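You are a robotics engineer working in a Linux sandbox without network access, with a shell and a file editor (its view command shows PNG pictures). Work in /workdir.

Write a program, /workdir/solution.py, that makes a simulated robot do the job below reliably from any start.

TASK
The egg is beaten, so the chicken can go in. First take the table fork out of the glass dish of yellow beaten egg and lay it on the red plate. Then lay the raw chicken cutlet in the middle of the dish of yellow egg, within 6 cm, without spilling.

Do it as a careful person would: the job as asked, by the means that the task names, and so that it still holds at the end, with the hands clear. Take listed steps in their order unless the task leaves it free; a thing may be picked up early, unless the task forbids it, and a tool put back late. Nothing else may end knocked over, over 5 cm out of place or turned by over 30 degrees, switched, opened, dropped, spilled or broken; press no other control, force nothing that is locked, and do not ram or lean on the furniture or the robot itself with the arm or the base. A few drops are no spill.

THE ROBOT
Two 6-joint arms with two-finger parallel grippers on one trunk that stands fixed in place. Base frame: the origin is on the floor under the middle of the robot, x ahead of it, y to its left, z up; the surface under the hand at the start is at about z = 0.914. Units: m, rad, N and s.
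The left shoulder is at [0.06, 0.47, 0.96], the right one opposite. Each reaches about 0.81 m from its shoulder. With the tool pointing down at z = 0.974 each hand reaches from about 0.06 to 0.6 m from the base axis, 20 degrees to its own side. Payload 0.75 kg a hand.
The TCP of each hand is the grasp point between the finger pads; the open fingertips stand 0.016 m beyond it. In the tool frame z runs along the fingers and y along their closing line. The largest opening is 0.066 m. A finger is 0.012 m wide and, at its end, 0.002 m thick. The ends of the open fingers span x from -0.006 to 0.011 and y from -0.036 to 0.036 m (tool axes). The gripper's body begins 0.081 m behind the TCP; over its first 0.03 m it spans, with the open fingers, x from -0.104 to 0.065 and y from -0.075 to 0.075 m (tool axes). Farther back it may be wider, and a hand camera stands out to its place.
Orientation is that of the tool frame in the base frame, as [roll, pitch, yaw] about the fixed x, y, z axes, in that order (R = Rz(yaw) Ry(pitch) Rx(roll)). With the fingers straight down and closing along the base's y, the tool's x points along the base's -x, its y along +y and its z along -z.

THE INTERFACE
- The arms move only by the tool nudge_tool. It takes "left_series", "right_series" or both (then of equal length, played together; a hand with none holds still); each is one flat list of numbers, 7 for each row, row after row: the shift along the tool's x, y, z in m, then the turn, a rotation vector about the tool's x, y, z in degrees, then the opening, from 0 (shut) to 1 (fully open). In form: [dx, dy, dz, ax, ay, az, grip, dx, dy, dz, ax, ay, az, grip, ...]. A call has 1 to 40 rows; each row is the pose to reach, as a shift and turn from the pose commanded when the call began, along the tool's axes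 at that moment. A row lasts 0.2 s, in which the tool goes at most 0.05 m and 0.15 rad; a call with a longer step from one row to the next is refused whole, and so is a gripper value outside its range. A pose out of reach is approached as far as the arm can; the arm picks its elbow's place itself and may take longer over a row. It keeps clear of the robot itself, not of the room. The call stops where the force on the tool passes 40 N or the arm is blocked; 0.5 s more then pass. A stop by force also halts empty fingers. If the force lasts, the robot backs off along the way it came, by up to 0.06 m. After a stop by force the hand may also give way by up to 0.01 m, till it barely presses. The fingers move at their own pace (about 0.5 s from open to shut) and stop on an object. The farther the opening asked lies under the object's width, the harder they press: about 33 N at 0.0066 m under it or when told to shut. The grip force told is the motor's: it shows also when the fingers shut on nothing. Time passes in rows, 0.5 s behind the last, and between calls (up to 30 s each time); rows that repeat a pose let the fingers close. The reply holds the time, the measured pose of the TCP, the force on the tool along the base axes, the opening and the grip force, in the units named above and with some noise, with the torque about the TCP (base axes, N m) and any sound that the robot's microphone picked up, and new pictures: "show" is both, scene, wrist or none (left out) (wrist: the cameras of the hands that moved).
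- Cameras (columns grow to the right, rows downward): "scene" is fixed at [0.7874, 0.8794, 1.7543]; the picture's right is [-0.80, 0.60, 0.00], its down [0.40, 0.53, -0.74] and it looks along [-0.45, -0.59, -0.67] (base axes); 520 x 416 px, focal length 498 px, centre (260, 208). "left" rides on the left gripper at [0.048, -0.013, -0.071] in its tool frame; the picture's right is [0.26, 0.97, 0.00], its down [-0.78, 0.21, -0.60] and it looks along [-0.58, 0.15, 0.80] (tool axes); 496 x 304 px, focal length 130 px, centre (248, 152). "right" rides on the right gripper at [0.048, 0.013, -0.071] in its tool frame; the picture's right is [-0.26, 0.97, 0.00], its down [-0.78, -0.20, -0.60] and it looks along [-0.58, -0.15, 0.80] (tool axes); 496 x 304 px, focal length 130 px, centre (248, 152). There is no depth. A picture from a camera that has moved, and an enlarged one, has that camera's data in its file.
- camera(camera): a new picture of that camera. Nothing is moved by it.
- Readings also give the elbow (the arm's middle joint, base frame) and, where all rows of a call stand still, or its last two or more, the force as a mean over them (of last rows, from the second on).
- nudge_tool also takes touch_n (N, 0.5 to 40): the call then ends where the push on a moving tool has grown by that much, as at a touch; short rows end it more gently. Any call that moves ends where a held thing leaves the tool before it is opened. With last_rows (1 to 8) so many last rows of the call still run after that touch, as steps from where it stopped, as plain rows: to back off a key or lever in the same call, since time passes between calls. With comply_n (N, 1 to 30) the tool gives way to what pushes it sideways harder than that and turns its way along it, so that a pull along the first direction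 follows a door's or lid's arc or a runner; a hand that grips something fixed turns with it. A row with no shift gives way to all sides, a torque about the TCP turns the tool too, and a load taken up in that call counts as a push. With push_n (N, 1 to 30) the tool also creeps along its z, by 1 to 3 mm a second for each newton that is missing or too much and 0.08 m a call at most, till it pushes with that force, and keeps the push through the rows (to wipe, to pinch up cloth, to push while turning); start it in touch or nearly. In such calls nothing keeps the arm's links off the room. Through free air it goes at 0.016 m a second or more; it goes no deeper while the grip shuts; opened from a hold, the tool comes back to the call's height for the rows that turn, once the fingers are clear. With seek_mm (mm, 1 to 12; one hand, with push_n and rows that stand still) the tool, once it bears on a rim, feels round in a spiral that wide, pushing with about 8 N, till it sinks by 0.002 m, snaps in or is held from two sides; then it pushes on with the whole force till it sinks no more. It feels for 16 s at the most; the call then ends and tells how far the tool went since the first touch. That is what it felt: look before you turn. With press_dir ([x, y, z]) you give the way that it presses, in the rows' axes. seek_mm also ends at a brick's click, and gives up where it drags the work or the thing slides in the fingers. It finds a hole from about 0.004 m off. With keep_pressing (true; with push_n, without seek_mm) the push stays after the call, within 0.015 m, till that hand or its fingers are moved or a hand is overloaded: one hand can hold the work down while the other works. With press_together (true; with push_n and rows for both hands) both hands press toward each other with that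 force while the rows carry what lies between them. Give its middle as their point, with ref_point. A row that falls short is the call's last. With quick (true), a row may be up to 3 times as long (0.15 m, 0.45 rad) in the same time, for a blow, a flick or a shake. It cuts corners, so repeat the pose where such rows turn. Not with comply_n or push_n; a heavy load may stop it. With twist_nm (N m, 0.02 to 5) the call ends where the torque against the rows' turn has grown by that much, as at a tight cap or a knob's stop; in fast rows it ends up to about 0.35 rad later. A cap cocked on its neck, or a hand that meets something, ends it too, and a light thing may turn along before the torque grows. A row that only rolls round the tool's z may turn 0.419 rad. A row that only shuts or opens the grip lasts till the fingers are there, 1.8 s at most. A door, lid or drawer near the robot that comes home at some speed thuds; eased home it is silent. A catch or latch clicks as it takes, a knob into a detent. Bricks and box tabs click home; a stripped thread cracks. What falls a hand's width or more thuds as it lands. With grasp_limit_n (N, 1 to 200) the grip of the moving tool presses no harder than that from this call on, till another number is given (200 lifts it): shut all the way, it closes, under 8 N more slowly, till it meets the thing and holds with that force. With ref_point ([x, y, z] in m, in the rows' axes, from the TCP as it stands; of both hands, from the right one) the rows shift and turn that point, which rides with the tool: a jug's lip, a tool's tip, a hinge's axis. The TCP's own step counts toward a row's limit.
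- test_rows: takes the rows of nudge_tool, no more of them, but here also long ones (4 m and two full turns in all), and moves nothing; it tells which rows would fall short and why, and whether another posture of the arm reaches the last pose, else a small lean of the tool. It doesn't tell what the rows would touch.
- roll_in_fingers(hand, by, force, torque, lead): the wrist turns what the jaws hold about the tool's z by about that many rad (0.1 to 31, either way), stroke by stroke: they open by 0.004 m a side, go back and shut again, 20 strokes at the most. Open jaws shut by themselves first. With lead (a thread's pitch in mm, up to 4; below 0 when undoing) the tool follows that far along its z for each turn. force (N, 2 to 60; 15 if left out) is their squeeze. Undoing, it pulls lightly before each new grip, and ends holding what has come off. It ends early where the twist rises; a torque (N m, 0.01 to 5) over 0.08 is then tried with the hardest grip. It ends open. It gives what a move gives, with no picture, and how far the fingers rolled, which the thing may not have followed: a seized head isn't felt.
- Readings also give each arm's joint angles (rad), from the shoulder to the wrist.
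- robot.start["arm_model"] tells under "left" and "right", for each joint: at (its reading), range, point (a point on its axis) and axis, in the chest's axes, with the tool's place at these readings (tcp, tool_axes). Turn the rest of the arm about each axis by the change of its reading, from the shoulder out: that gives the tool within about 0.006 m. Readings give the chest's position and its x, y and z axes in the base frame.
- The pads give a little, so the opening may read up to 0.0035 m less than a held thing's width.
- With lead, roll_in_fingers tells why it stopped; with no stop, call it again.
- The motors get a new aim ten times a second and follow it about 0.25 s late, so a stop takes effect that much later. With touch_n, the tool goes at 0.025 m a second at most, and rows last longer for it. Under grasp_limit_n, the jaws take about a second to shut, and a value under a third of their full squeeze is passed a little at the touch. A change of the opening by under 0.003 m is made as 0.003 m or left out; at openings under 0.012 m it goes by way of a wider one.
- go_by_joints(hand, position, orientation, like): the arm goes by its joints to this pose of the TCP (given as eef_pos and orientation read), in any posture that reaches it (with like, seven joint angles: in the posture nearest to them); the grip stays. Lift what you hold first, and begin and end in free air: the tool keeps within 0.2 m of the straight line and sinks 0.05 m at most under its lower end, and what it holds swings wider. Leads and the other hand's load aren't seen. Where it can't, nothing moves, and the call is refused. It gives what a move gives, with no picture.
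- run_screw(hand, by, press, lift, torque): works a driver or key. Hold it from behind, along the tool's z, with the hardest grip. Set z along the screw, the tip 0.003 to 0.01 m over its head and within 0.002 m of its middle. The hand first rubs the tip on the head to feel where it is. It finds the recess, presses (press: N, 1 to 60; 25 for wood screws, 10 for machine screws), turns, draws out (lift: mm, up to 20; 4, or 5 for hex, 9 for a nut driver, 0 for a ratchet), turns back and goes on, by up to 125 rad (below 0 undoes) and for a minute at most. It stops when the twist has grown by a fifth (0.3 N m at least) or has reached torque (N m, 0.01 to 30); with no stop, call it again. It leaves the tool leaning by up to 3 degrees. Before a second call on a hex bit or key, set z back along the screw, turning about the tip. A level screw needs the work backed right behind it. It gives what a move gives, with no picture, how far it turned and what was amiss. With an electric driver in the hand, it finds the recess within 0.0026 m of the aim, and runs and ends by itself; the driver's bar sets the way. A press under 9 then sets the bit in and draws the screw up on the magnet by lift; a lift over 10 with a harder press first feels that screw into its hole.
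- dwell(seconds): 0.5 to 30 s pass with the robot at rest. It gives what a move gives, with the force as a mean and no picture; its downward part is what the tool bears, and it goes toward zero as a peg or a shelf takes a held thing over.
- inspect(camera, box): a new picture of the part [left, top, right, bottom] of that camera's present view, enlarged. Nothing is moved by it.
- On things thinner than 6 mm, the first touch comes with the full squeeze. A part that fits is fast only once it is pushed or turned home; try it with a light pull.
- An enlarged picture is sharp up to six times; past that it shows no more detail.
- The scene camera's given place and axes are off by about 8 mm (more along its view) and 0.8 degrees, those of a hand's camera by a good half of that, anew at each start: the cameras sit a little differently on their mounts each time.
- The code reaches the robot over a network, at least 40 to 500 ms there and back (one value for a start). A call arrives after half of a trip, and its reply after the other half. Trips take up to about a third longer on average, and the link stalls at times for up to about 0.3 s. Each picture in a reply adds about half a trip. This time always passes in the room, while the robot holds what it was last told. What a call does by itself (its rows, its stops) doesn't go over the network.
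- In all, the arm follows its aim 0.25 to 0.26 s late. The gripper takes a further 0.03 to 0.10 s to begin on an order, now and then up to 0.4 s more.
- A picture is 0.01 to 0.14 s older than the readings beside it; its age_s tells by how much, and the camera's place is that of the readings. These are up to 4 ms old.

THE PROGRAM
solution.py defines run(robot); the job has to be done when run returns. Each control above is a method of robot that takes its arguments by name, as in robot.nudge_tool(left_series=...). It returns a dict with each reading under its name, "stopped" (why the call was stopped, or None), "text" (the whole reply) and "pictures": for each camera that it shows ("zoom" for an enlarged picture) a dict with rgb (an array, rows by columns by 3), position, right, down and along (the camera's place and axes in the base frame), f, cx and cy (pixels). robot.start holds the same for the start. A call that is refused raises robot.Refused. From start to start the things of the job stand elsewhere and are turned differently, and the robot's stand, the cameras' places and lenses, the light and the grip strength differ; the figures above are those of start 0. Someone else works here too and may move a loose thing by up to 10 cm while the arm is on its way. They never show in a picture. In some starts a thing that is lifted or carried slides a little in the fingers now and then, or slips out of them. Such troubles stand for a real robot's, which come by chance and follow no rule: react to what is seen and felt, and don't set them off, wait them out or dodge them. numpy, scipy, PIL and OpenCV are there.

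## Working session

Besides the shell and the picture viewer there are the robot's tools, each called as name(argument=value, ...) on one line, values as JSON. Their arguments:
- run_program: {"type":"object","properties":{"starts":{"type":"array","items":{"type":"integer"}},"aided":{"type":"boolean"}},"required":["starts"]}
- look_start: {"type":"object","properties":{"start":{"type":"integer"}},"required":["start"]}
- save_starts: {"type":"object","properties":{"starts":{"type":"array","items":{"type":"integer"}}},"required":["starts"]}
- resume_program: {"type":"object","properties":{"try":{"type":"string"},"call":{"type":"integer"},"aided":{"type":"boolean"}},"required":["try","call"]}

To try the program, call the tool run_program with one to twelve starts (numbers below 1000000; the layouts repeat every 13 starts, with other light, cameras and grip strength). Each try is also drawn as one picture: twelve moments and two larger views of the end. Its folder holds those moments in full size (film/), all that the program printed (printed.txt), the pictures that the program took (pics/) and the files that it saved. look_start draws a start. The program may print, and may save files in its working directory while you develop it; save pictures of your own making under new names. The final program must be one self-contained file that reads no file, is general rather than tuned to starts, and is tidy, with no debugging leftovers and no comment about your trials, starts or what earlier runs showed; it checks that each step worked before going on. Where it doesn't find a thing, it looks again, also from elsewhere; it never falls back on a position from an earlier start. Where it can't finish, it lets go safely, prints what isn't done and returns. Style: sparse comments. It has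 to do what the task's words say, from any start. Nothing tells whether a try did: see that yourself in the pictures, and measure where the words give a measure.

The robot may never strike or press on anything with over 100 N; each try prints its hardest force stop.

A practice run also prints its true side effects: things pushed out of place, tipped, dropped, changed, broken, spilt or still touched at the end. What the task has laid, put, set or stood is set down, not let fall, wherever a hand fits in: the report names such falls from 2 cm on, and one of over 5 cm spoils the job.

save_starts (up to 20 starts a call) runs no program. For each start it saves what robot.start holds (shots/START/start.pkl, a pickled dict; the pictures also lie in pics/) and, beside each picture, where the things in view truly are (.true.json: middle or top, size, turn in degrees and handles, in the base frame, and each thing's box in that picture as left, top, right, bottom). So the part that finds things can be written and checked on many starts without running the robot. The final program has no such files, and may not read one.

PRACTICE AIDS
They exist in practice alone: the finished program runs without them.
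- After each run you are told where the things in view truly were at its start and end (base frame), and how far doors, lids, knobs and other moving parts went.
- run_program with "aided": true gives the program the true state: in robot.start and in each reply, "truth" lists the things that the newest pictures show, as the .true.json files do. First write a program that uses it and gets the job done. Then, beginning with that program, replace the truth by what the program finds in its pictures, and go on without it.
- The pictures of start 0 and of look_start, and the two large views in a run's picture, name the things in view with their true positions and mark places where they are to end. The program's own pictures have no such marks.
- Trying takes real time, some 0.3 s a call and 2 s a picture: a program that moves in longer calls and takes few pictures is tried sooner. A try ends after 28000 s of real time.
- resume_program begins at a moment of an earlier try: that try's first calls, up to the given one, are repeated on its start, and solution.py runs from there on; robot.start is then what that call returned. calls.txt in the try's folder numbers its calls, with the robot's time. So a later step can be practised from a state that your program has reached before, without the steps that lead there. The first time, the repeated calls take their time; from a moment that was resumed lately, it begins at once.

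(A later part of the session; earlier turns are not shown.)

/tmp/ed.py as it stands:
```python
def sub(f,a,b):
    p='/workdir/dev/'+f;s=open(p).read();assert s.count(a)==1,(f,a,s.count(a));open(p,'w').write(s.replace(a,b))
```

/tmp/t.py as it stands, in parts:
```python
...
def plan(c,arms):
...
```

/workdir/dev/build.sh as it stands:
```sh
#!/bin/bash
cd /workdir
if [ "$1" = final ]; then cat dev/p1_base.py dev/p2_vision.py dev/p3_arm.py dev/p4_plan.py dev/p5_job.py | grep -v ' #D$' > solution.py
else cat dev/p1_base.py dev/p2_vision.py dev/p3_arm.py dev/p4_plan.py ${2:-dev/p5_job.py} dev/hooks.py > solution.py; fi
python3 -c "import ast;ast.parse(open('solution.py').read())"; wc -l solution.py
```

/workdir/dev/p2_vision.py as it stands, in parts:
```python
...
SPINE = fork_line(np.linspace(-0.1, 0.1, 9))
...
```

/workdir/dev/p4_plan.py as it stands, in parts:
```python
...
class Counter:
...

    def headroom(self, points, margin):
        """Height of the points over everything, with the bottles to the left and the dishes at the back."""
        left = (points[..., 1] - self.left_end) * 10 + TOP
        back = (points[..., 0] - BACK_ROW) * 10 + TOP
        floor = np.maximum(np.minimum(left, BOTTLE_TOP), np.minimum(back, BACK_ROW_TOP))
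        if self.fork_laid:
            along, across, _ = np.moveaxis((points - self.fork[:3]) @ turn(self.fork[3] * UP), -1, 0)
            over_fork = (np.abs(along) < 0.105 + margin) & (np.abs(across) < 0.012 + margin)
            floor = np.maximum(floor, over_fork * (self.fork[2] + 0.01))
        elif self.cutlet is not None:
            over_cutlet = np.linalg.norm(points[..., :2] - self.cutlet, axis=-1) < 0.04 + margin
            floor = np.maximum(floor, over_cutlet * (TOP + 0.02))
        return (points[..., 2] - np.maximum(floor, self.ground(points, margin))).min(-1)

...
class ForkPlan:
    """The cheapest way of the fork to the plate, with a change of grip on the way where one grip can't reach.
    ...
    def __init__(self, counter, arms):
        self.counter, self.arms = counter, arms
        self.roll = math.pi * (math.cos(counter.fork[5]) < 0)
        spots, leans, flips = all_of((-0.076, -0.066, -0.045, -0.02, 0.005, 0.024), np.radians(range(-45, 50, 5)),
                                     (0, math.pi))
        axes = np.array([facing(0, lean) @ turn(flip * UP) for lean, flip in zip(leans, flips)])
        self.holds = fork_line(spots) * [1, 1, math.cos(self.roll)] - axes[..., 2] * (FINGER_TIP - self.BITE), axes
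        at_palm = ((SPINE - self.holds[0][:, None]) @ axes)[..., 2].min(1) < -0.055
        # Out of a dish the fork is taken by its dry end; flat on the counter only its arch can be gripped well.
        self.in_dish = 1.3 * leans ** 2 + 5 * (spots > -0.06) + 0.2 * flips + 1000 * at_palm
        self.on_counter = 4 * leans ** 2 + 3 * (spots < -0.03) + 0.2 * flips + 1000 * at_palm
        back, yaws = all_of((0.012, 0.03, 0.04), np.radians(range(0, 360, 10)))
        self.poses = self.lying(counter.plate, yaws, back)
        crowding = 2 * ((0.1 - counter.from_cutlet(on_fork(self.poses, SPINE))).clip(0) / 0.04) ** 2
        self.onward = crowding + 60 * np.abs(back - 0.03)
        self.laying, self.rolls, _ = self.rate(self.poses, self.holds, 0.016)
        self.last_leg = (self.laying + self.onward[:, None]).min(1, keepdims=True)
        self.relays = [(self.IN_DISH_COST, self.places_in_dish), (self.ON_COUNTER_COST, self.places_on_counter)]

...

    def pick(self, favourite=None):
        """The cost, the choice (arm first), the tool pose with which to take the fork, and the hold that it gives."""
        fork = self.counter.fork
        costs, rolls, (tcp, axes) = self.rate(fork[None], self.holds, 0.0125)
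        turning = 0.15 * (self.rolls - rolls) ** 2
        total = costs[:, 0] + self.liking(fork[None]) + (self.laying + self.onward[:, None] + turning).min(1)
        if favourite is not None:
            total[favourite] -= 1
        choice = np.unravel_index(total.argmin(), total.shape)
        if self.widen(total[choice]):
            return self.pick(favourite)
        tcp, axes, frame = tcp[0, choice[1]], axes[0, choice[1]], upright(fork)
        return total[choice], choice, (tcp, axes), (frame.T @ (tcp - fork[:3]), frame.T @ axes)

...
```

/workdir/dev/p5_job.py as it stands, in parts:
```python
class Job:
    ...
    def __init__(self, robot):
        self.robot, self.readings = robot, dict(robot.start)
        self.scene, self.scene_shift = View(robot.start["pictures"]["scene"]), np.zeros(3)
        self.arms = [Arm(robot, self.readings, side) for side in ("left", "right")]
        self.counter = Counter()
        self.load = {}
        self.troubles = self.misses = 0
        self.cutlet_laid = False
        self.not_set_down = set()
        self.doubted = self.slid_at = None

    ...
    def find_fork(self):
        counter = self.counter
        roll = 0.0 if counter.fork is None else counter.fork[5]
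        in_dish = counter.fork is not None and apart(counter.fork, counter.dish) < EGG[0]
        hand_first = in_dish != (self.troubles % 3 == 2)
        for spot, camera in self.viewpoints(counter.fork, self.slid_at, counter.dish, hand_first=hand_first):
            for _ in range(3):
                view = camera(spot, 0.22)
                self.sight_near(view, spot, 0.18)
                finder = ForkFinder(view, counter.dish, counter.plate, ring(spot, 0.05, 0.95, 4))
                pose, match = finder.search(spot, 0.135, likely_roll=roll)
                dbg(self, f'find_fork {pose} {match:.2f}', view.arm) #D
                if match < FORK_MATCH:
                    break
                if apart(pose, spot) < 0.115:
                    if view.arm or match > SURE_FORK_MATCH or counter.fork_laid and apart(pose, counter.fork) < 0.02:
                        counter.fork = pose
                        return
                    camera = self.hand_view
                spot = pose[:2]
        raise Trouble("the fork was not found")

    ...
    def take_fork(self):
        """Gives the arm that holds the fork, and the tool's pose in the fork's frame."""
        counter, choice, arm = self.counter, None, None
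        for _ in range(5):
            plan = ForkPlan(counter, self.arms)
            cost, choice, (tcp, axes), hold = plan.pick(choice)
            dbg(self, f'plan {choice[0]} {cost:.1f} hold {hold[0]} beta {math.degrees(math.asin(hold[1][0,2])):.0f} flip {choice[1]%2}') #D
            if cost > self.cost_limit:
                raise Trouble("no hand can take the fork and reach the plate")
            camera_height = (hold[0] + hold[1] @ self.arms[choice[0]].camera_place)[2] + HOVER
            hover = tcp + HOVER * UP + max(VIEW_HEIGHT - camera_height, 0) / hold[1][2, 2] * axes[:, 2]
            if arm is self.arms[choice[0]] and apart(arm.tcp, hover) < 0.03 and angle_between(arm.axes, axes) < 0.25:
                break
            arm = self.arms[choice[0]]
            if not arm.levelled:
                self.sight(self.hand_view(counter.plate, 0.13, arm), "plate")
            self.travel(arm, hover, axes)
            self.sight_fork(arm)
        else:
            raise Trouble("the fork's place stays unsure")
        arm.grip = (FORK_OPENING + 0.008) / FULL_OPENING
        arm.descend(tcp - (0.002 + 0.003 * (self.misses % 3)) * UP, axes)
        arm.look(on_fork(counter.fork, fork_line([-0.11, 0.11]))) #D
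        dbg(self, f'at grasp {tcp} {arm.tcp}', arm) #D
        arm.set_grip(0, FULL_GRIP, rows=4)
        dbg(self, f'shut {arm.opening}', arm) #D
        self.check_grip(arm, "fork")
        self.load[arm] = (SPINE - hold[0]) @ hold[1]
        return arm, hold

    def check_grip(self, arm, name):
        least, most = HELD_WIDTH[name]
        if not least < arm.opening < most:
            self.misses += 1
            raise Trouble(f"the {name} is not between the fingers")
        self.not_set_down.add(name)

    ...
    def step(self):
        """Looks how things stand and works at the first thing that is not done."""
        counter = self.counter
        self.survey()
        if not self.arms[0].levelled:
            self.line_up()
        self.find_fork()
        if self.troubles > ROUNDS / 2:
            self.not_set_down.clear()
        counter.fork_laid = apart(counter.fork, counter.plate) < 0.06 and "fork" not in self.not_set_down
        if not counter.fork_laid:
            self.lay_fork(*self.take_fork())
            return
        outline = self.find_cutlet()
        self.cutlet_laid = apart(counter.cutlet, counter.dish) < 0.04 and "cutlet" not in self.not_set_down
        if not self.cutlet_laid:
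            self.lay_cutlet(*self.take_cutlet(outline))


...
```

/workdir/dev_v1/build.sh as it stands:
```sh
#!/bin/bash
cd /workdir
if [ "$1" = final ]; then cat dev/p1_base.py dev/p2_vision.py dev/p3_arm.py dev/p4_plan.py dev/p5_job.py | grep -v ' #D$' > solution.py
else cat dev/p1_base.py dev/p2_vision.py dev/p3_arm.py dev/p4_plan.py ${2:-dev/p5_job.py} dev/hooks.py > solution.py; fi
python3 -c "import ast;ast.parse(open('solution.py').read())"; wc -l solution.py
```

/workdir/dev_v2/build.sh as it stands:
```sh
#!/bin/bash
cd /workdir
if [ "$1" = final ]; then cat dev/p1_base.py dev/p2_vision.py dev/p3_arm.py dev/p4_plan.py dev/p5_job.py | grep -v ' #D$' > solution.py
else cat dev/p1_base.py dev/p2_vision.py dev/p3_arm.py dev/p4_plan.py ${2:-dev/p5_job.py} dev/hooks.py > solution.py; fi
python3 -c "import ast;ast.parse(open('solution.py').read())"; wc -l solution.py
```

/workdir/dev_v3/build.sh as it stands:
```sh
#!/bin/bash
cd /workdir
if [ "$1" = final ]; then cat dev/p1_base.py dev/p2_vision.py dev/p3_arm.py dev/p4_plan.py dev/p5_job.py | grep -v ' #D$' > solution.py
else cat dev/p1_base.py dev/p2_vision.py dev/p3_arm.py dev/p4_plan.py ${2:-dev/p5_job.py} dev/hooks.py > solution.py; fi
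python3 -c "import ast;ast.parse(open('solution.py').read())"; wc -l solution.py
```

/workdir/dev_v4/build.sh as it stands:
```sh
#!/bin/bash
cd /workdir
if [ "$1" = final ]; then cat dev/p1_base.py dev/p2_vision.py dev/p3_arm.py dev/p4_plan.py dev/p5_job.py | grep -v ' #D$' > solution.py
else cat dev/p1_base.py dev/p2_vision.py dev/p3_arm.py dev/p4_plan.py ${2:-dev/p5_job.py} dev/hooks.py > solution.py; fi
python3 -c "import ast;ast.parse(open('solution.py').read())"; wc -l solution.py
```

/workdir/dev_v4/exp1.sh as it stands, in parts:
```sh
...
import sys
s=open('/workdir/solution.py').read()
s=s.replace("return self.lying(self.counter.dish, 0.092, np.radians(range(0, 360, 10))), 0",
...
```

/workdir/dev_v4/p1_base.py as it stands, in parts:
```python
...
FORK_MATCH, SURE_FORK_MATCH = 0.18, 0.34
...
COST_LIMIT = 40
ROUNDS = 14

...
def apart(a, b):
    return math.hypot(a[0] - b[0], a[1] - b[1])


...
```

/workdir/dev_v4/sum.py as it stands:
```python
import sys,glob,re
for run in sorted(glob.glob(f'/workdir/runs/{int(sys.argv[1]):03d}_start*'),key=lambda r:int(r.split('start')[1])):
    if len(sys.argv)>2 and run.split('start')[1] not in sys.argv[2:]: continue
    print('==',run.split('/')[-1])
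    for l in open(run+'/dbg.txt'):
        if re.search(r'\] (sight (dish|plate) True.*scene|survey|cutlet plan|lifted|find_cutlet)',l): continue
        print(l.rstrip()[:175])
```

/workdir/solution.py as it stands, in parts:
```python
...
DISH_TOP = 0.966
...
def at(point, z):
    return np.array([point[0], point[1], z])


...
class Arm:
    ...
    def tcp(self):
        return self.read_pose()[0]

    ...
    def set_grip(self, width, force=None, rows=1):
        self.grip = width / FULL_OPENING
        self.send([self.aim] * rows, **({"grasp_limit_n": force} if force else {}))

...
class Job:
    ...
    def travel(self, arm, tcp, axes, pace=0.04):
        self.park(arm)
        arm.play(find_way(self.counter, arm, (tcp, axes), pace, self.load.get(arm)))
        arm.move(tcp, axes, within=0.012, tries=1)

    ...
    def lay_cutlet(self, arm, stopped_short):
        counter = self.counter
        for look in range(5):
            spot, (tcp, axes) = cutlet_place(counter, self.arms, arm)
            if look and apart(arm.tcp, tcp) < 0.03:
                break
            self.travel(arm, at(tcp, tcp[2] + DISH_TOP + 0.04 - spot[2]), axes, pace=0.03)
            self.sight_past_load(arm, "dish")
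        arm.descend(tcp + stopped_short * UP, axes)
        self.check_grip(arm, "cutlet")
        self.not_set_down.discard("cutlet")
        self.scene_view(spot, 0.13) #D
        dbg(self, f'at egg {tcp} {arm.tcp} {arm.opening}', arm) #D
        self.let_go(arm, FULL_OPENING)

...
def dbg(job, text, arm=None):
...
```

View /workdir/view/a.png

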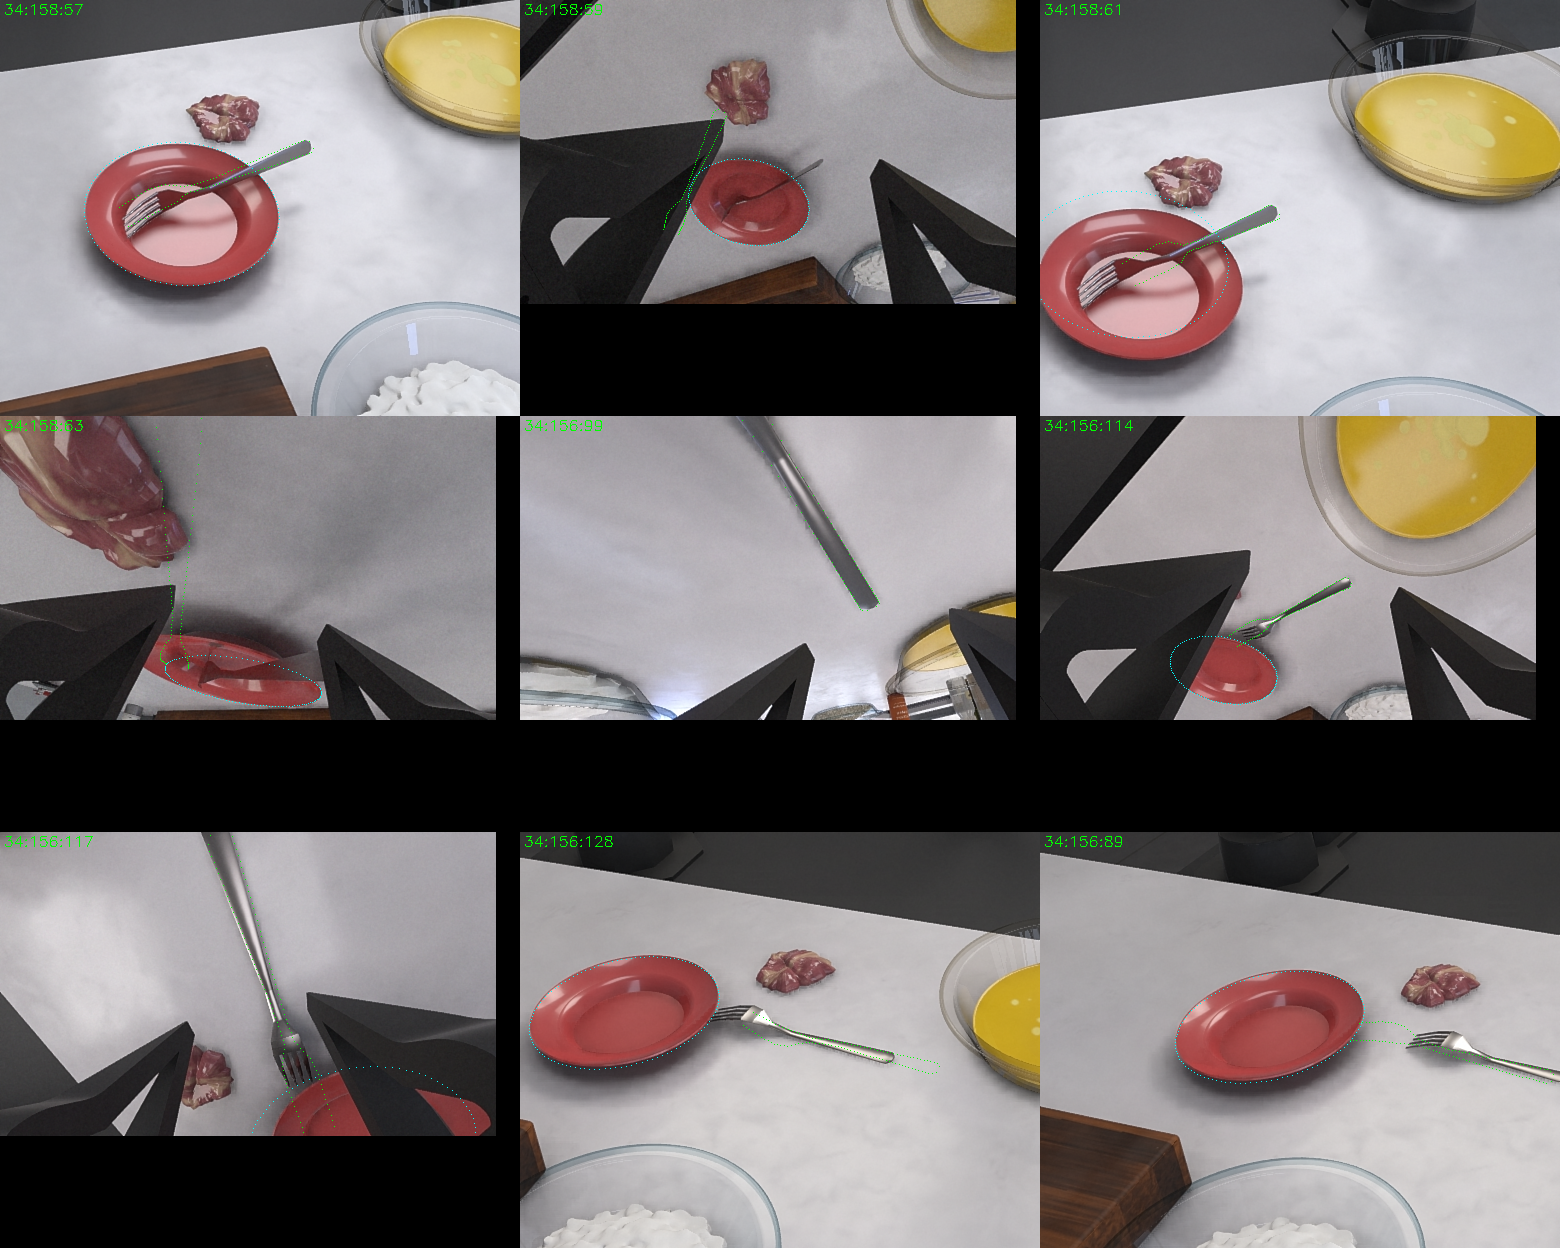

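```bash
cd /workdir && export OMP_NUM_THREADS=1 OPENBLAS_NUM_THREADS=1 && python3 - <<'EOF'
exec(open('/tmp/ed.py').read())
sub('p5_job.py','''                    if view.arm or match > SURE_FORK_MATCH or counter.fork_laid and apart(pose, counter.fork) < 0.02:
''','''                    as_laid = counter.fork is not None and apart(pose, counter.fork) < 0.04 and counter.on_plate(pose)
                    if view.arm or match > SURE_FORK_MATCH or as_laid:
''')
sub('p5_job.py','''apart(counter.fork, counter.plate) < 0.06 and "fork"''','''counter.on_plate(counter.fork) and "fork"''')
sub('p4_plan.py','''    def headroom(self, points, margin):
''','''    def on_plate(self, fork):
        return apart(fork, self.plate) < 0.06

    def headroom(self, points, margin):
''')
sub('p5_job.py','''        self.not_set_down = set()
''','''        self.not_set_down, self.failed_holds = set(), []
''')
sub('p5_job.py','''            plan = ForkPlan(counter, self.arms)
            cost, choice, (tcp, axes), hold = plan.pick(choice)
''','''            cost, choice, (tcp, axes), hold = ForkPlan(counter, self.arms).pick(choice, self.failed_holds)
''')
sub('p5_job.py','''        self.check_grip(arm, "fork")
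        self.load[arm] = (SPINE - hold[0]) @ hold[1]
''','''        self.failed_holds.append(hold)
        self.check_grip(arm, "fork")
        self.failed_holds.clear()
        self.load[arm] = (SPINE - hold[0]) @ hold[1]
''')
sub('p4_plan.py','''    def pick(self, favourite=None):
''','''    def pick(self, favourite=None, failed_holds=()):
''')
sub('p4_plan.py','''        if favourite is not None:
            total[favourite] -= 1
''','''        for place, _ in failed_holds:
            total += 3 * (np.abs(self.holds[0][:, 0] - place[0]) < 0.03)
        if favourite is not None:
            total[favourite] -= 1
''')
sub('p4_plan.py',"return self.pick(favourite)","return self.pick(favourite, failed_holds)")
sub('p4_plan.py',"# Out of a dish the fork is taken by its dry end; flat on the counter only its arch can be gripped well.","# Out of a dish the fork is taken by its handle's end; flat on the counter it is gripped best at its arch.")
sub('p1_base.py',"ROUNDS = 14","ROUNDS = 16")
EOF
python3 dev/sum.py 34 147 167 165 | grep -v "sight \(dish\|plate\)" | cut -c1-150 | grep -v find_fork
```

```text
== 034_start147
[9 18s] plan 0 1.8 hold [-0.0788 -0.     -0.0018] beta 45 flip 0
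[11 26s] sight_fork [0.3069 0.2715 0.9619 6.133  0.368  0.0057] 0.95 seen 1.00 | fork [0.303, 0.27, 0.963] -0.175 21
[11 26s] plan 0 0.7 hold [-0.0788  0.     -0.0018] beta 45 flip 0
[14 31s] at grasp [0.2336 0.2826 0.9886] [0.2336 0.2822 0.9872] | fork [0.303, 0.27, 0.963] -0.175 21 F [-1.5, 0.3, 6.6]
[15 33s] shut 0.0129 | fork [0.304, 0.27, 0.962] -0.192 21
[18 37s] lay [ 0.5216 -0.1256  0.9479  5.4105  0.0404  0.    ] 0.9
[32 56s] slid_fork 0.0 24.6 leg 13 | fork [0.401, 0.016, 0.918] -0.593 175
[36 61s] lay [ 0.5216 -0.1256  0.9479  5.4105  0.0404  0.    ] -0.2
[43 69s] lay [ 0.5103 -0.1298  0.9479  5.4105  0.0404  0.    ] -0.3
[46 75s] TROUBLE the fork is not between the fingers
[60 106s] plan 0 8.3 hold [ 0.0226 -0.      0.0091] beta 20 flip 0
[62 111s] sight_fork [ 0.3898  0.0209  0.9227  5.7142 -0.0027 -0.1278] 0.27 seen 0.56 | fork [0.401, 0.016, 0.918] -0.593 175
[62 111s] plan 0 81.1 hold [-0.0649  0.      0.0083] beta -15 flip 0
[62 111s] TROUBLE no hand can take the fork and reach the plate
[66 122s] plan 0 9.2 hold [0.0234 0.     0.0118] beta 15 flip 0
[68 126s] sight_fork [ 0.3937  0.0181  0.9188  5.711  -0.0829  3.2566] 0.24 seen 0.56 | fork [0.401, 0.016, 0.918] -0.593 175
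[68 126s] plan 0 83.1 hold [0.0067 0.     0.0315] beta 5 flip 0
[68 126s] TROUBLE no hand can take the fork and reach the plate
[75 145s] plan 0 9.3 hold [0.0235 0.     0.0122] beta 15 flip 0
[77 149s] sight_fork [ 0.3957  0.0167  0.9196  5.7135 -0.0863  3.2319] 0.22 seen 0.56 | fork [0.401, 0.016, 0.918] -0.593 175
[77 149s] plan 0 78.6 hold [ 0.0067 -0.      0.0308] beta 5 flip 0
[80 154s] at grasp [0.4047 0.011  0.9508] [0.4055 0.0097 0.9451] | fork [0.401, 0.016, 0.918] -0.593 175 F [13.6, -18.9, 3.2]
[81 156s] shut 0.0 | fork [0.401, 0.016, 0.918] -0.593 175
[81 156s] TROUBLE the fork is not between the fingers
[92 177s] plan 0 8.8 hold [ 0.0234 -0.      0.0107] beta 15 flip 0
[94 181s] sight_fork [ 0.3926  0.0189  0.9189  5.7155 -0.0819  3.2175] 0.24 seen 0.56 | fork [0.401, 0.016, 0.918] -0.593 175
[94 181s] plan 0 83.0 hold [0.0067 0.     0.0315] beta 5 flip 0
[97 186s] at grasp [0.4034 0.0121 0.9508] [0.4023 0.0094 0.9466] | fork [0.401, 0.016, 0.918] -0.593 175 F [11.9, -17.5, 4.1]
[98 188s] shut 0.0 | fork [0.401, 0.016, 0.918] -0.593 175
[98 188s] TROUBLE the fork is not between the fingers
[106 203s] plan 0 9.2 hold [0.0235 0.     0.0119] beta 15 flip 0
[108 207s] sight_fork [ 0.3927  0.0187  0.919   5.7115 -0.0863  3.2489] 0.25 seen 0.56 | fork [0.401, 0.016, 0.918] -0.593 175
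[108 207s] plan 0 81.8 hold [0.0067 0.     0.0313] beta 5 flip 0
[111 212s] at grasp [0.4033 0.0119 0.9508] [0.4017 0.0098 0.9481] | fork [0.401, 0.016, 0.918] -0.593 175 F [13.9, -20.9, 3.8]
[112 214s] shut 0.0 | fork [0.401, 0.016, 0.918] -0.593 175
[112 214s] TROUBLE the fork is not between the fingers
[123 235s] plan 0 9.1 hold [0.0235 0.     0.0117] beta 15 flip 0
[125 239s] sight_fork [ 0.3934  0.0183  0.9186  5.7125 -0.082   3.2536] 0.23 seen 0.56 | fork [0.401, 0.016, 0.918] -0.593 175
[125 239s] plan 0 84.5 hold [ 0.0067 -0.      0.0317] beta 5 flip 0
[128 244s] at grasp [0.4036 0.0118 0.9508] [0.4014 0.0106 0.9422] | fork [0.401, 0.016, 0.918] -0.593 175 F [17.1, -25.4, 4.3]
[129 246s] shut 0.0 | fork [0.401, 0.016, 0.918] -0.593 175
[129 246s] TROUBLE the fork is not between the fingers
[140 267s] plan 0 8.3 hold [0.0044 0.     0.013 ] beta 15 flip 0
[142 271s] sight_fork [ 0.3921  0.0183  0.9189  5.7282 -0.0882  3.2661] 0.24 seen 0.67 | fork [0.401, 0.016, 0.918] -0.593 175
[142 271s] plan 0 8.5 hold [0.0235 0.     0.0101] beta 15 flip 0
[145 275s] at grasp [0.419  0.0015 0.9311] [0.4182 0.0014 0.932 ] | fork [0.401, 0.016, 0.918] -0.593 175 F [5.8, -8.1, 19.7]
[146 277s] shut 0.0065 | fork [0.407, 0.022, 0.918] -0.541 175
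[149 281s] lay [0.3052 0.2002 0.9481 5.9341 0.3194 3.1416] 6.8
[158 294s] lay [0.3011 0.202  0.9481 5.9341 0.3194 3.1416] 5.8
[162 299s] at lay [0.325  0.1933 0.9543] [0.3251 0.193  0.952 ] 0.0073 | fork [0.299, 0.202, 0.949] -0.367 162 F [-0.8, 1.5, 3.7]
[170 313s] plan 0 2.8 hold [-0.0807  0.      0.0133] beta 45 flip 0
[172 318s] sight_fork [0.3125 0.2017 0.943  5.9166 0.321  3.1436] 0.76 seen 1.00 | fork [0.31, 0.202, 0.945] -0.401 163
[172 318s] plan 0 2.1 hold [-0.0811 -0.      0.0141] beta 45 flip 0
[176 324s] at grasp [0.2448 0.2277 0.982 ] [0.2477 0.2264 0.984 ] | fork [0.322, 0.199, 0.944] -0.401 164 F [-9.4, 1.5, 32.7]
[177 326s] shut 0.0153 | fork [0.327, 0.199, 0.943] -0.384 165
[180 330s] lay [ 0.5238 -0.1255  0.9367  5.4105  0.0491  3.1416] 0.8
[193 346s] lay [ 0.5088 -0.1302  0.9367  5.4105  0.0491  3.1416] -0.4
[197 351s] at lay [ 0.4572 -0.0687  0.9588] [ 0.4572 -0.0701  0.9603] 0.0163 | fork [0.518, -0.136, 0.94] -0.890 177 F [3.5, -4.5, 5.0]
[207 369s] sight_cutlet cutlet_err [-1. -3.]
[210 373s] at cutlet [0.3406 0.0019 0.9317] [0.3411 0.0015 0.9307] | fork [0.517, -0.136, 0.937] -0.890 179 F [1.9, -1.4, 6.9]
[212 378s] fold 0.0331 2.7 [0.341  0.0017 0.931 ]
[219 389s] at egg [0.3758 0.2181 0.9422] [0.3742 0.2168 0.9432] 0.0255 | fork [0.517, -0.136, 0.937] -0.890 179 F [0.8, -0.7, 6.1]
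== 034_start165
[9 21s] plan 0 2.7 hold [-0.0788  0.     -0.0018] beta 45 flip 0
[11 29s] sight_fork [0.3037 0.1702 0.9645 0.8721 0.3572 0.1136] 0.88 seen 1.00 | fork [0.304, 0.172, 0.963] 0.838 21
[11 29s] plan 0 1.7 hold [-0.0788 -0.     -0.0018] beta 45 flip 0
[14 35s] at grasp [0.2558 0.1131 0.9904] [0.2565 0.1134 0.9867] | fork [0.304, 0.172, 0.963] 0.838 21 F [0.3, -2.9, 5.8]
[15 38s] shut 0.0124 | fork [0.305, 0.172, 0.962] 0.838 21
[18 42s] lay [ 0.4925 -0.1413  0.9479  5.0615  0.0404  0.    ] 1.8
[31 63s] slid_fork 0.0 17.1 leg 12 | fork [0.37, 0.028, 0.922] -0.140 1
[35 70s] lay [ 0.4925 -0.1413  0.9479  5.0615  0.0404  0.    ] 0.2
[43 82s] lay [ 0.4885 -0.1434  0.9479  5.0615  0.0404  0.    ] -0.1
[46 89s] TROUBLE the fork is not between the fingers
[56 112s] plan 1 6.6 hold [-0.0771 -0.      0.009 ] beta 15 flip 0
[61 127s] sight_fork [ 0.3586  0.0384  0.9249  6.1958  0.024  -0.0209] 0.51 seen 0.89 | fork [0.37, 0.028, 0.922] -0.140 1
[61 127s] plan 1 5.1 hold [-0.0775  0.      0.0044] beta 20 flip 0
[65 132s] at grasp [0.2944 0.044  0.9311] [0.296  0.0446 0.9335] | fork [0.37, 0.028, 0.922] -0.140 1 F [7.1, 26.6, 4.7]
[66 135s] shut 0.0136 | fork [0.37, 0.028, 0.922] -0.140 1
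[69 139s] lay [ 0.4629 -0.1625  0.9479  0.      0.0404  0.    ] 0.0
[70 141s] slid_fork 0.0149 0.0 leg 5 | fork [0.371, -0.005, 0.962] -0.122 47
  [71] r 4 [0.3062, 0.0026, 1.0129] [2.9, 5.5, 2.8] 0.0 17.8 stopped in row 1 (right hand): the held thing left the tool; the commanded pose is now th
[71 142s] TROUBLE the right arm stopped in row 1 (right hand): the held thing left the tool; the commanded pose is now the measured one
[79 159s] plan 1 5.5 hold [-0.075  -0.      0.0177] beta -5 flip 0
[82 172s] sight_fork [ 0.3274 -0.008   0.9221  0.05    0.0036 -0.0327] 0.30 seen 0.78 | fork [0.361, -0.012, 0.926] -0.070 36
[82 172s] plan 1 2.9 hold [-0.0197 -0.      0.0082] beta -5 flip 0
[85 177s] at grasp [ 0.3228 -0.0083  0.9304] [ 0.3234 -0.0069  0.931 ] | fork [0.361, -0.012, 0.926] -0.070 35 F [9.5, 16.2, 15.8]
[86 180s] shut 0.0015 | fork [0.361, -0.007, 0.926] 0.017 91
[89 184s] lay [ 0.4738 -0.1742  0.9479  0.1745  0.0404  0.    ] 0.5
[96 194s] lay [ 0.4675 -0.1743  0.9479  0.3491  0.0404  0.    ] -0.6
[100 201s] at lay [ 0.4493 -0.1809  0.9608] [ 0.4483 -0.1801  0.96  ] 0.0022 | fork [0.48, -0.169, 0.954] 0.314 91 F [3.3, 2.7, 4.4]
[113 230s] sight_cutlet cutlet_err [ 1. -8.]
[117 235s] at cutlet [ 0.3506 -0.0502  0.9316] [ 0.3508 -0.0502  0.9341] | fork [0.479, -0.172, 0.938] 0.367 178 F [1.9, -6.7, 14.8]
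[119 240s] fold 0.0338 2.8 [ 0.3503 -0.0501  0.934 ]
[127 256s] at egg [0.3902 0.207  0.9422] [0.3893 0.2075 0.9433] 0.0267 | fork [0.479, -0.172, 0.938] 0.367 178 F [1.7, -0.8, 6.2]
== 034_start167
[9 18s] plan 0 7.3 hold [-0.075  -0.     -0.0007] beta -15 flip 0
[11 29s] sight_fork [0.4927 0.1815 0.9607 3.2527 0.3697 0.1719] 0.73 seen 1.00 | fork [0.495, 0.185, 0.963] -3.019 21
[11 29s] plan 0 6.2 hold [-0.075  -0.     -0.0007] beta -15 flip 0
[15 34s] at grasp [0.5624 0.1893 0.987 ] [0.5619 0.1902 0.9872] | fork [0.495, 0.185, 0.963] -3.019 21 F [3.0, -2.7, 6.4]
[16 36s] shut 0.0139 | fork [0.494, 0.186, 0.962] -3.002 21
[19 40s] lay [0.4794 0.2553 0.9583 4.1888 0.3165 0.    ] 7.1
[23 47s] lay [0.4796 0.2555 0.9583 4.1888 0.3165 0.    ] 6.3
[27 53s] at lay [0.5153 0.3174 0.9849] [0.5167 0.3178 0.9842] 0.0139 | fork [0.484, 0.259, 0.962] -2.059 20 F [3.3, -2.7, 4.9]
[35 70s] plan 0 3.3 hold [-0.0799 -0.      0.0025] beta 40 flip 0
[37 78s] sight_fork [0.4739 0.2498 0.9567 4.1811 0.3158 0.1328] 1.08 seen 1.00 | fork [0.472, 0.249, 0.957] -2.112 18
[37 78s] plan 0 1.9 hold [-0.0793  0.      0.0008] beta 40 flip 0
[40 83s] at grasp [0.512  0.3146 0.9821] [0.5123 0.3142 0.9834] | fork [0.472, 0.249, 0.957] -2.112 18 F [22.2, -2.8, 3.9]
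[41 85s] shut 0.0144 | fork [0.471, 0.249, 0.957] -2.112 18
[44 89s] lay [ 0.4878 -0.1399  0.9479  5.236   0.0404  0.    ] 1.8
  [46] l 3 [0.5056, 0.2662, 1.0541] [-0.3, -0.5, -0.3] 0.0 22.2 stopped in row 3 (left hand): the held thing left the tool; the commanded pose is now 
[46 93s] TROUBLE the left arm stopped in row 3 (left hand): the held thing left the tool; the commanded pose is now the measured one
[54 108s] plan 0 9.5 hold [-0.0658  0.      0.0094] beta -5 flip 0
[56 114s] sight_fork [ 0.397   0.2192  0.9257  4.6266  0.0163 -0.0048] 0.46 seen 1.00 | fork [0.397, 0.218, 0.927] -1.641 1
[56 114s] plan 0 8.2 hold [-0.0658 -0.      0.0087] beta -5 flip 0
[59 119s] at grasp [0.4026 0.2846 0.9354] [0.4021 0.2842 0.9353] | fork [0.397, 0.218, 0.927] -1.641 1 F [3.9, -2.8, 14.7]
[60 121s] shut 0.0144 | fork [0.399, 0.217, 0.927] -1.606 1
[63 125s] lay [0.328  0.2444 0.9583 5.4105 0.3165 0.    ] 6.8
[67 132s] lay [0.3341 0.2414 0.9583 5.4105 0.3165 0.    ] 5.6
[71 139s] at lay [0.2957 0.2872 0.991 ] [0.2944 0.2861 0.989 ] 0.0151 | fork [0.338, 0.242, 0.96] -0.838 19 F [3.0, -3.7, 6.1]
[79 149s] plan 0 4.5 hold [-0.0817 -0.      0.0084] beta 45 flip 0
[81 154s] sight_fork [ 0.3541  0.2283  0.9526  5.3801  0.2884 -0.0308] 1.20 seen 1.00 | fork [0.357, 0.228, 0.953] -0.908 15
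[81 154s] plan 0 2.5 hold [-0.0813 -0.      0.0065] beta 45 flip 0
[84 160s] at grasp [0.307  0.288  0.9819] [0.3084 0.284  0.9847] | fork [0.359, 0.226, 0.953] -0.890 15 F [-1.7, 3.5, 30.7]
[85 162s] shut 0.0144 | fork [0.361, 0.225, 0.953] -0.873 15
[88 166s] lay [ 0.4927 -0.1376  0.9479  5.0615  0.0404  0.    ] 0.7
[100 184s] slid_fork 0.0 22.9 leg 11 | fork [0.421, 0.006, 0.922] -0.838 1
[103 189s] lay [ 0.4927 -0.1376  0.9479  5.0615  0.0404  0.    ] -0.3
[108 196s] lay [ 0.49   -0.1358  0.9479  5.0615  0.0404  0.    ] -0.4
[111 202s] TROUBLE the fork is not between the fingers
[122 228s] plan 0 8.5 hold [ 0.0223 -0.      0.008 ] beta 25 flip 0
[124 233s] sight_fork [ 0.4178  0.0021  0.9246  5.4423 -0.0121  0.0532] 0.23 seen 0.67 | fork [0.421, 0.006, 0.922] -0.838 1
[124 233s] plan 0 8.1 hold [0.0227 0.     0.0063] beta 20 flip 0
[127 238s] at grasp [ 0.4328 -0.0146  0.9311] [ 0.4318 -0.0142  0.9346] | fork [0.421, 0.006, 0.922] -0.838 1 F [11.8, -16.6, 10.2]
[128 240s] shut 0.0065 | fork [0.424, 0.007, 0.922] -0.820 1
[131 244s] lay [0.3316 0.213  0.9583 5.7596 0.3165 0.    ] 6.7
[140 258s] lay [0.3281 0.2137 0.9583 5.7596 0.3165 0.    ] 5.7
[144 264s] at lay [0.3485 0.202  0.9611] [0.3489 0.202  0.961 ] 0.0072 | fork [0.332, 0.216, 0.959] -0.524 18 F [3.8, -1.4, 7.1]
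[151 275s] plan 0 3.2 hold [-0.0808  0.      0.0054] beta 45 flip 0
[153 285s] sight_fork [ 0.3358  0.2113  0.957   5.7333  0.3246 -0.1003] 1.25 seen 1.00 | fork [0.342, 0.214, 0.956] -0.559 17
[153 285s] plan 0 0.8 hold [-0.0793 -0.     -0.0003] beta 45 flip 0
[156 291s] at grasp [0.2716 0.2506 0.982 ] [0.2725 0.2506 0.9832] | fork [0.358, 0.208, 0.953] -0.576 15 F [-7.5, -3.3, 17.9]
[157 293s] shut 0.0158 | fork [0.359, 0.204, 0.954] -0.559 14
[160 297s] lay [ 0.4927 -0.1376  0.9479  5.0615  0.0404  0.    ] 0.8
[173 315s] lay [ 0.4907 -0.1366  0.9479  5.0615  0.0404  0.    ] -0.3
[177 320s] at lay [ 0.4636 -0.0621  0.9554] [ 0.4638 -0.0606  0.9527] 0.0168 | fork [0.506, -0.151, 0.95] -1.169 0 F [-3.0, 5.6, 5.2]
[190 351s] sight_cutlet cutlet_err [ -2. -10.]
[193 356s] at cutlet [ 0.3449 -0.0516  0.9314] [ 0.3446 -0.0505  0.9357] | fork [0.505, -0.151, 0.949] -1.169 0 F [1.6, -1.2, 17.3]
[195 361s] fold 0.0341 1.7 [ 0.3434 -0.0512  0.9357]
[202 376s] at egg [0.4077 0.21   0.9422] [0.4062 0.2097 0.9461] 0.0247 | fork [0.505, -0.151, 0.949] -1.169 0 F [1.7, -3.1, 5.7]
```

```bash
cd /workdir && cat > dev/force_cutlet.sh <<'EOF'
cd /workdir; dev/build.sh; python3 - <<'EOF2'
s=open('/workdir/solution.py').read()
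a="            self.travel(arm, at(tcp, tcp[2] + DISH_TOP + 0.04 - spot[2]), axes, pace=0.03)\n"
assert s.count(a)==1
s=s.replace(a,"""            if not hasattr(self,'_d'):
                self._d=1;goal=at(tcp, tcp[2] + DISH_TOP + 0.04 - spot[2])
                r=[0.17,0.06,0.11,0.05][int(counter.plate[0]*1e6)%4]
                u=(arm.tcp-goal)*[1,1,0];u/=np.linalg.norm(u)
                self.travel(arm,goal+r*u,axes,pace=0.03);arm.set_grip(0.066,rows=3);arm.set_grip(0,rows=6)
                dbg(self,f'forced {r}')
"""+a)
open('/workdir/solution.py','w').write(s)
EOF2
EOF
bash dev/force_cutlet.sh
```

```text
1384 solution.py
```

run_program(starts=[170,171,173,175,176], aided=true)

```text
start 170: the program ran to its end; ended at 177 s after 91 calls; force stops 0; side effects: spilled 9 ml or g; something was spilt; picture: runs/035_start170/film.png
truly, at the start (base frame, m): table fork middle [0.412, 0.394, 0.963], turned -92.0 degrees; red side plate middle [0.499, 0.004, 0.928], turned -2.0 degrees; chicken cutlet middle [0.357, 0.0, 0.921]; egg pie dish middle [0.366, 0.312, 0.94], turned -58.0 degrees; nozzle cap middle [0.336, 0.602, 1.096], turned -80.0 degrees; oil squeeze bottle middle [0.336, 0.602, 1.0], turned -80.0 degrees; nozzle cap middle [0.395, 0.61, 1.041], turned -80.0 degrees; vinegar squeeze bottle middle [0.395, 0.61, 0.972], turned -80.0 degrees; cayenne jar lid middle [0.559, 0.566, 1.014], turned -38.0 degrees; cayenne pepper jar middle [0.559, 0.566, 0.966], turned -38.0 degrees; lid middle [0.354, 0.676, 1.109], turned -90.0 degrees; olive oil bottle middle [0.354, 0.676, 1.015], turned -90.0 degrees
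truly, at the end (base frame, m): table fork middle [0.481, 0.028, 0.948], turned -49.0 degrees; red side plate middle [0.499, 0.004, 0.928], turned -2.0 degrees; chicken cutlet middle [0.372, 0.313, 0.927]; egg pie dish middle [0.366, 0.312, 0.94], turned -58.0 degrees; nozzle cap middle [0.336, 0.602, 1.096], turned -80.0 degrees; lid middle [0.354, 0.676, 1.109], turned -90.0 degrees; oil squeeze bottle middle [0.336, 0.602, 1.0], turned -80.0 degrees; nozzle cap middle [0.395, 0.61, 1.041], turned -80.0 degrees; olive oil bottle middle [0.354, 0.676, 1.015], turned -90.0 degrees; vinegar squeeze bottle middle [0.395, 0.61, 0.972], turned -80.0 degrees; cayenne jar lid middle [0.559, 0.566, 1.014], turned -38.0 degrees; cayenne pepper jar middle [0.559, 0.566, 0.966], turned -38.0 degrees
Looking again: the cutlet is not between the fingers

start 171: the program ran to its end; ended at 183 s after 101 calls; force stops 0; side effects: none; picture: runs/035_start171/film.png
truly, at the start (base frame, m): table fork middle [0.399, 0.265, 0.963], turned 146.0 degrees; red side plate middle [0.496, -0.026, 0.928], turned -143.0 degrees; chicken cutlet middle [0.357, 0.05, 0.921]; egg pie dish middle [0.353, 0.347, 0.94], turned 180.0 degrees; nozzle cap middle [0.336, 0.652, 1.096], turned -80.0 degrees; oil squeeze bottle middle [0.336, 0.652, 1.0], turned -80.0 degrees; nozzle cap middle [0.395, 0.66, 1.041], turned -80.0 degrees; vinegar squeeze bottle middle [0.395, 0.66, 0.972], turned -80.0 degrees; cayenne jar lid middle [0.56, 0.616, 1.014], turned -38.0 degrees; lid middle [0.354, 0.726, 1.109], turned -90.0 degrees; cayenne pepper jar middle [0.56, 0.616, 0.966], turned -38.0 degrees; olive oil bottle middle [0.354, 0.726, 1.015], turned -90.0 degrees
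truly, at the end (base frame, m): table fork middle [0.483, 0.01, 0.947], turned -77.0 degrees; red side plate middle [0.496, -0.026, 0.928], turned -143.0 degrees; chicken cutlet middle [0.345, 0.373, 0.928]; egg pie dish middle [0.353, 0.347, 0.94], turned 180.0 degrees; nozzle cap middle [0.336, 0.652, 1.096], turned -80.0 degrees; oil squeeze bottle middle [0.336, 0.652, 1.0], turned -80.0 degrees; nozzle cap middle [0.395, 0.66, 1.041], turned -80.0 degrees; lid middle [0.354, 0.726, 1.109], turned -90.0 degrees; vinegar squeeze bottle middle [0.395, 0.66, 0.972], turned -80.0 degrees; olive oil bottle middle [0.354, 0.726, 1.015], turned -90.0 degrees; cayenne jar lid middle [0.56, 0.616, 1.014], turned -38.0 degrees; cayenne pepper jar middle [0.56, 0.616, 0.966], turned -38.0 degrees
Looking again: the cutlet is not between the fingers

start 173: the program ran to its end; ended at 156 s after 92 calls; force stops 0; side effects: spilled 3 ml or g; something was spilt; picture: runs/035_start173/film.png
truly, at the start (base frame, m): table fork middle [0.303, 0.27, 0.963], turned -10.0 degrees; red side plate middle [0.53, -0.151, 0.928], turned 95.0 degrees; chicken cutlet middle [0.357, 0.0, 0.921]; egg pie dish middle [0.378, 0.213, 0.94], turned 23.0 degrees
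truly, at the end (base frame, m): table fork middle [0.515, -0.124, 0.948], turned -62.0 degrees; red side plate middle [0.53, -0.151, 0.928], turned 95.0 degrees; chicken cutlet middle [0.383, 0.221, 0.927]; egg pie dish middle [0.378, 0.213, 0.94], turned 23.0 degrees; nozzle cap middle [0.336, 0.602, 1.096], turned -80.0 degrees; lid middle [0.354, 0.676, 1.109], turned -90.0 degrees; oil squeeze bottle middle [0.336, 0.602, 1.0], turned -80.0 degrees; nozzle cap middle [0.395, 0.61, 1.041], turned -80.0 degrees; olive oil bottle middle [0.354, 0.676, 1.015], turned -90.0 degrees; vinegar squeeze bottle middle [0.395, 0.61, 0.972], turned -80.0 degrees; cayenne jar lid middle [0.56, 0.566, 1.014], turned -38.0 degrees; cayenne pepper jar middle [0.56, 0.566, 0.966], turned -38.0 degrees
truly, parts that move: utensil unit top drawer slides from 0 (shut) to 460 (open) mm: 0 at the start, 0 to 0 on the way, 0 at the end
Looking again: the cutlet is not between the fingers

start 175: the program ran to its end; ended at 152 s after 93 calls; force stops 0; side effects: none; picture: runs/035_start175/film.png
truly, at the start (base frame, m): table fork middle [0.336, 0.395, 0.963], turned -20.0 degrees; red side plate middle [0.479, -0.101, 0.928], turned -144.0 degrees; chicken cutlet middle [0.357, 0.0, 0.921]; egg pie dish middle [0.401, 0.326, 0.94], turned 14.0 degrees; nozzle cap middle [0.336, 0.602, 1.096], turned -80.0 degrees; oil squeeze bottle middle [0.336, 0.602, 1.0], turned -80.0 degrees
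truly, at the end (base frame, m): table fork middle [0.469, -0.07, 0.948], turned -79.0 degrees; red side plate middle [0.479, -0.101, 0.928], turned -144.0 degrees; chicken cutlet middle [0.398, 0.327, 0.927]; egg pie dish middle [0.401, 0.326, 0.94], turned 14.0 degrees; nozzle cap middle [0.336, 0.602, 1.096], turned -80.0 degrees; oil squeeze bottle middle [0.336, 0.602, 1.0], turned -80.0 degrees; lid middle [0.354, 0.676, 1.109], turned -90.0 degrees; olive oil bottle middle [0.354, 0.676, 1.015], turned -90.0 degrees
truly, parts that move: utensil unit top drawer slides from 0 (shut) to 460 (open) mm: 0 at the start, 0 to 0 on the way, 0 at the end
Looking again: the cutlet is not between the fingers

start 176: the program ran to its end; ended at 160 s after 91 calls; force stops 0; side effects: none; picture: runs/035_start176/film.png
truly, at the start (base frame, m): table fork middle [0.354, 0.284, 0.963], turned 49.0 degrees; red side plate middle [0.539, -0.006, 0.928], turned 97.0 degrees; chicken cutlet middle [0.357, 0.05, 0.921]; egg pie dish middle [0.442, 0.319, 0.94], turned 83.0 degrees; nozzle cap middle [0.336, 0.652, 1.096], turned -80.0 degrees; nozzle cap middle [0.395, 0.66, 1.041], turned -80.0 degrees; oil squeeze bottle middle [0.336, 0.652, 1.0], turned -80.0 degrees; vinegar squeeze bottle middle [0.395, 0.66, 0.972], turned -80.0 degrees
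truly, at the end (base frame, m): table fork middle [0.515, 0.019, 0.947], turned -42.0 degrees; red side plate middle [0.539, -0.006, 0.928], turned 97.0 degrees; chicken cutlet middle [0.44, 0.321, 0.927]; egg pie dish middle [0.442, 0.319, 0.94], turned 83.0 degrees; nozzle cap middle [0.336, 0.652, 1.096], turned -80.0 degrees; oil squeeze bottle middle [0.336, 0.652, 1.0], turned -80.0 degrees; nozzle cap middle [0.395, 0.66, 1.041], turned -80.0 degrees; lid middle [0.354, 0.726, 1.109], turned -90.0 degrees; vinegar squeeze bottle middle [0.395, 0.66, 0.972], turned -80.0 degrees; olive oil bottle middle [0.354, 0.726, 1.015], turned -90.0 degrees; cayenne jar lid middle [0.559, 0.616, 1.014], turned -38.0 degrees; cayenne pepper jar middle [0.559, 0.616, 0.966], turned -38.0 degrees
truly, parts that move: utensil unit top drawer slides from 0 (shut) to 460 (open) mm: 0 at the start, 0 to 0 on the way, 0 at the end
Looking again: the cutlet is not between the fingers
```

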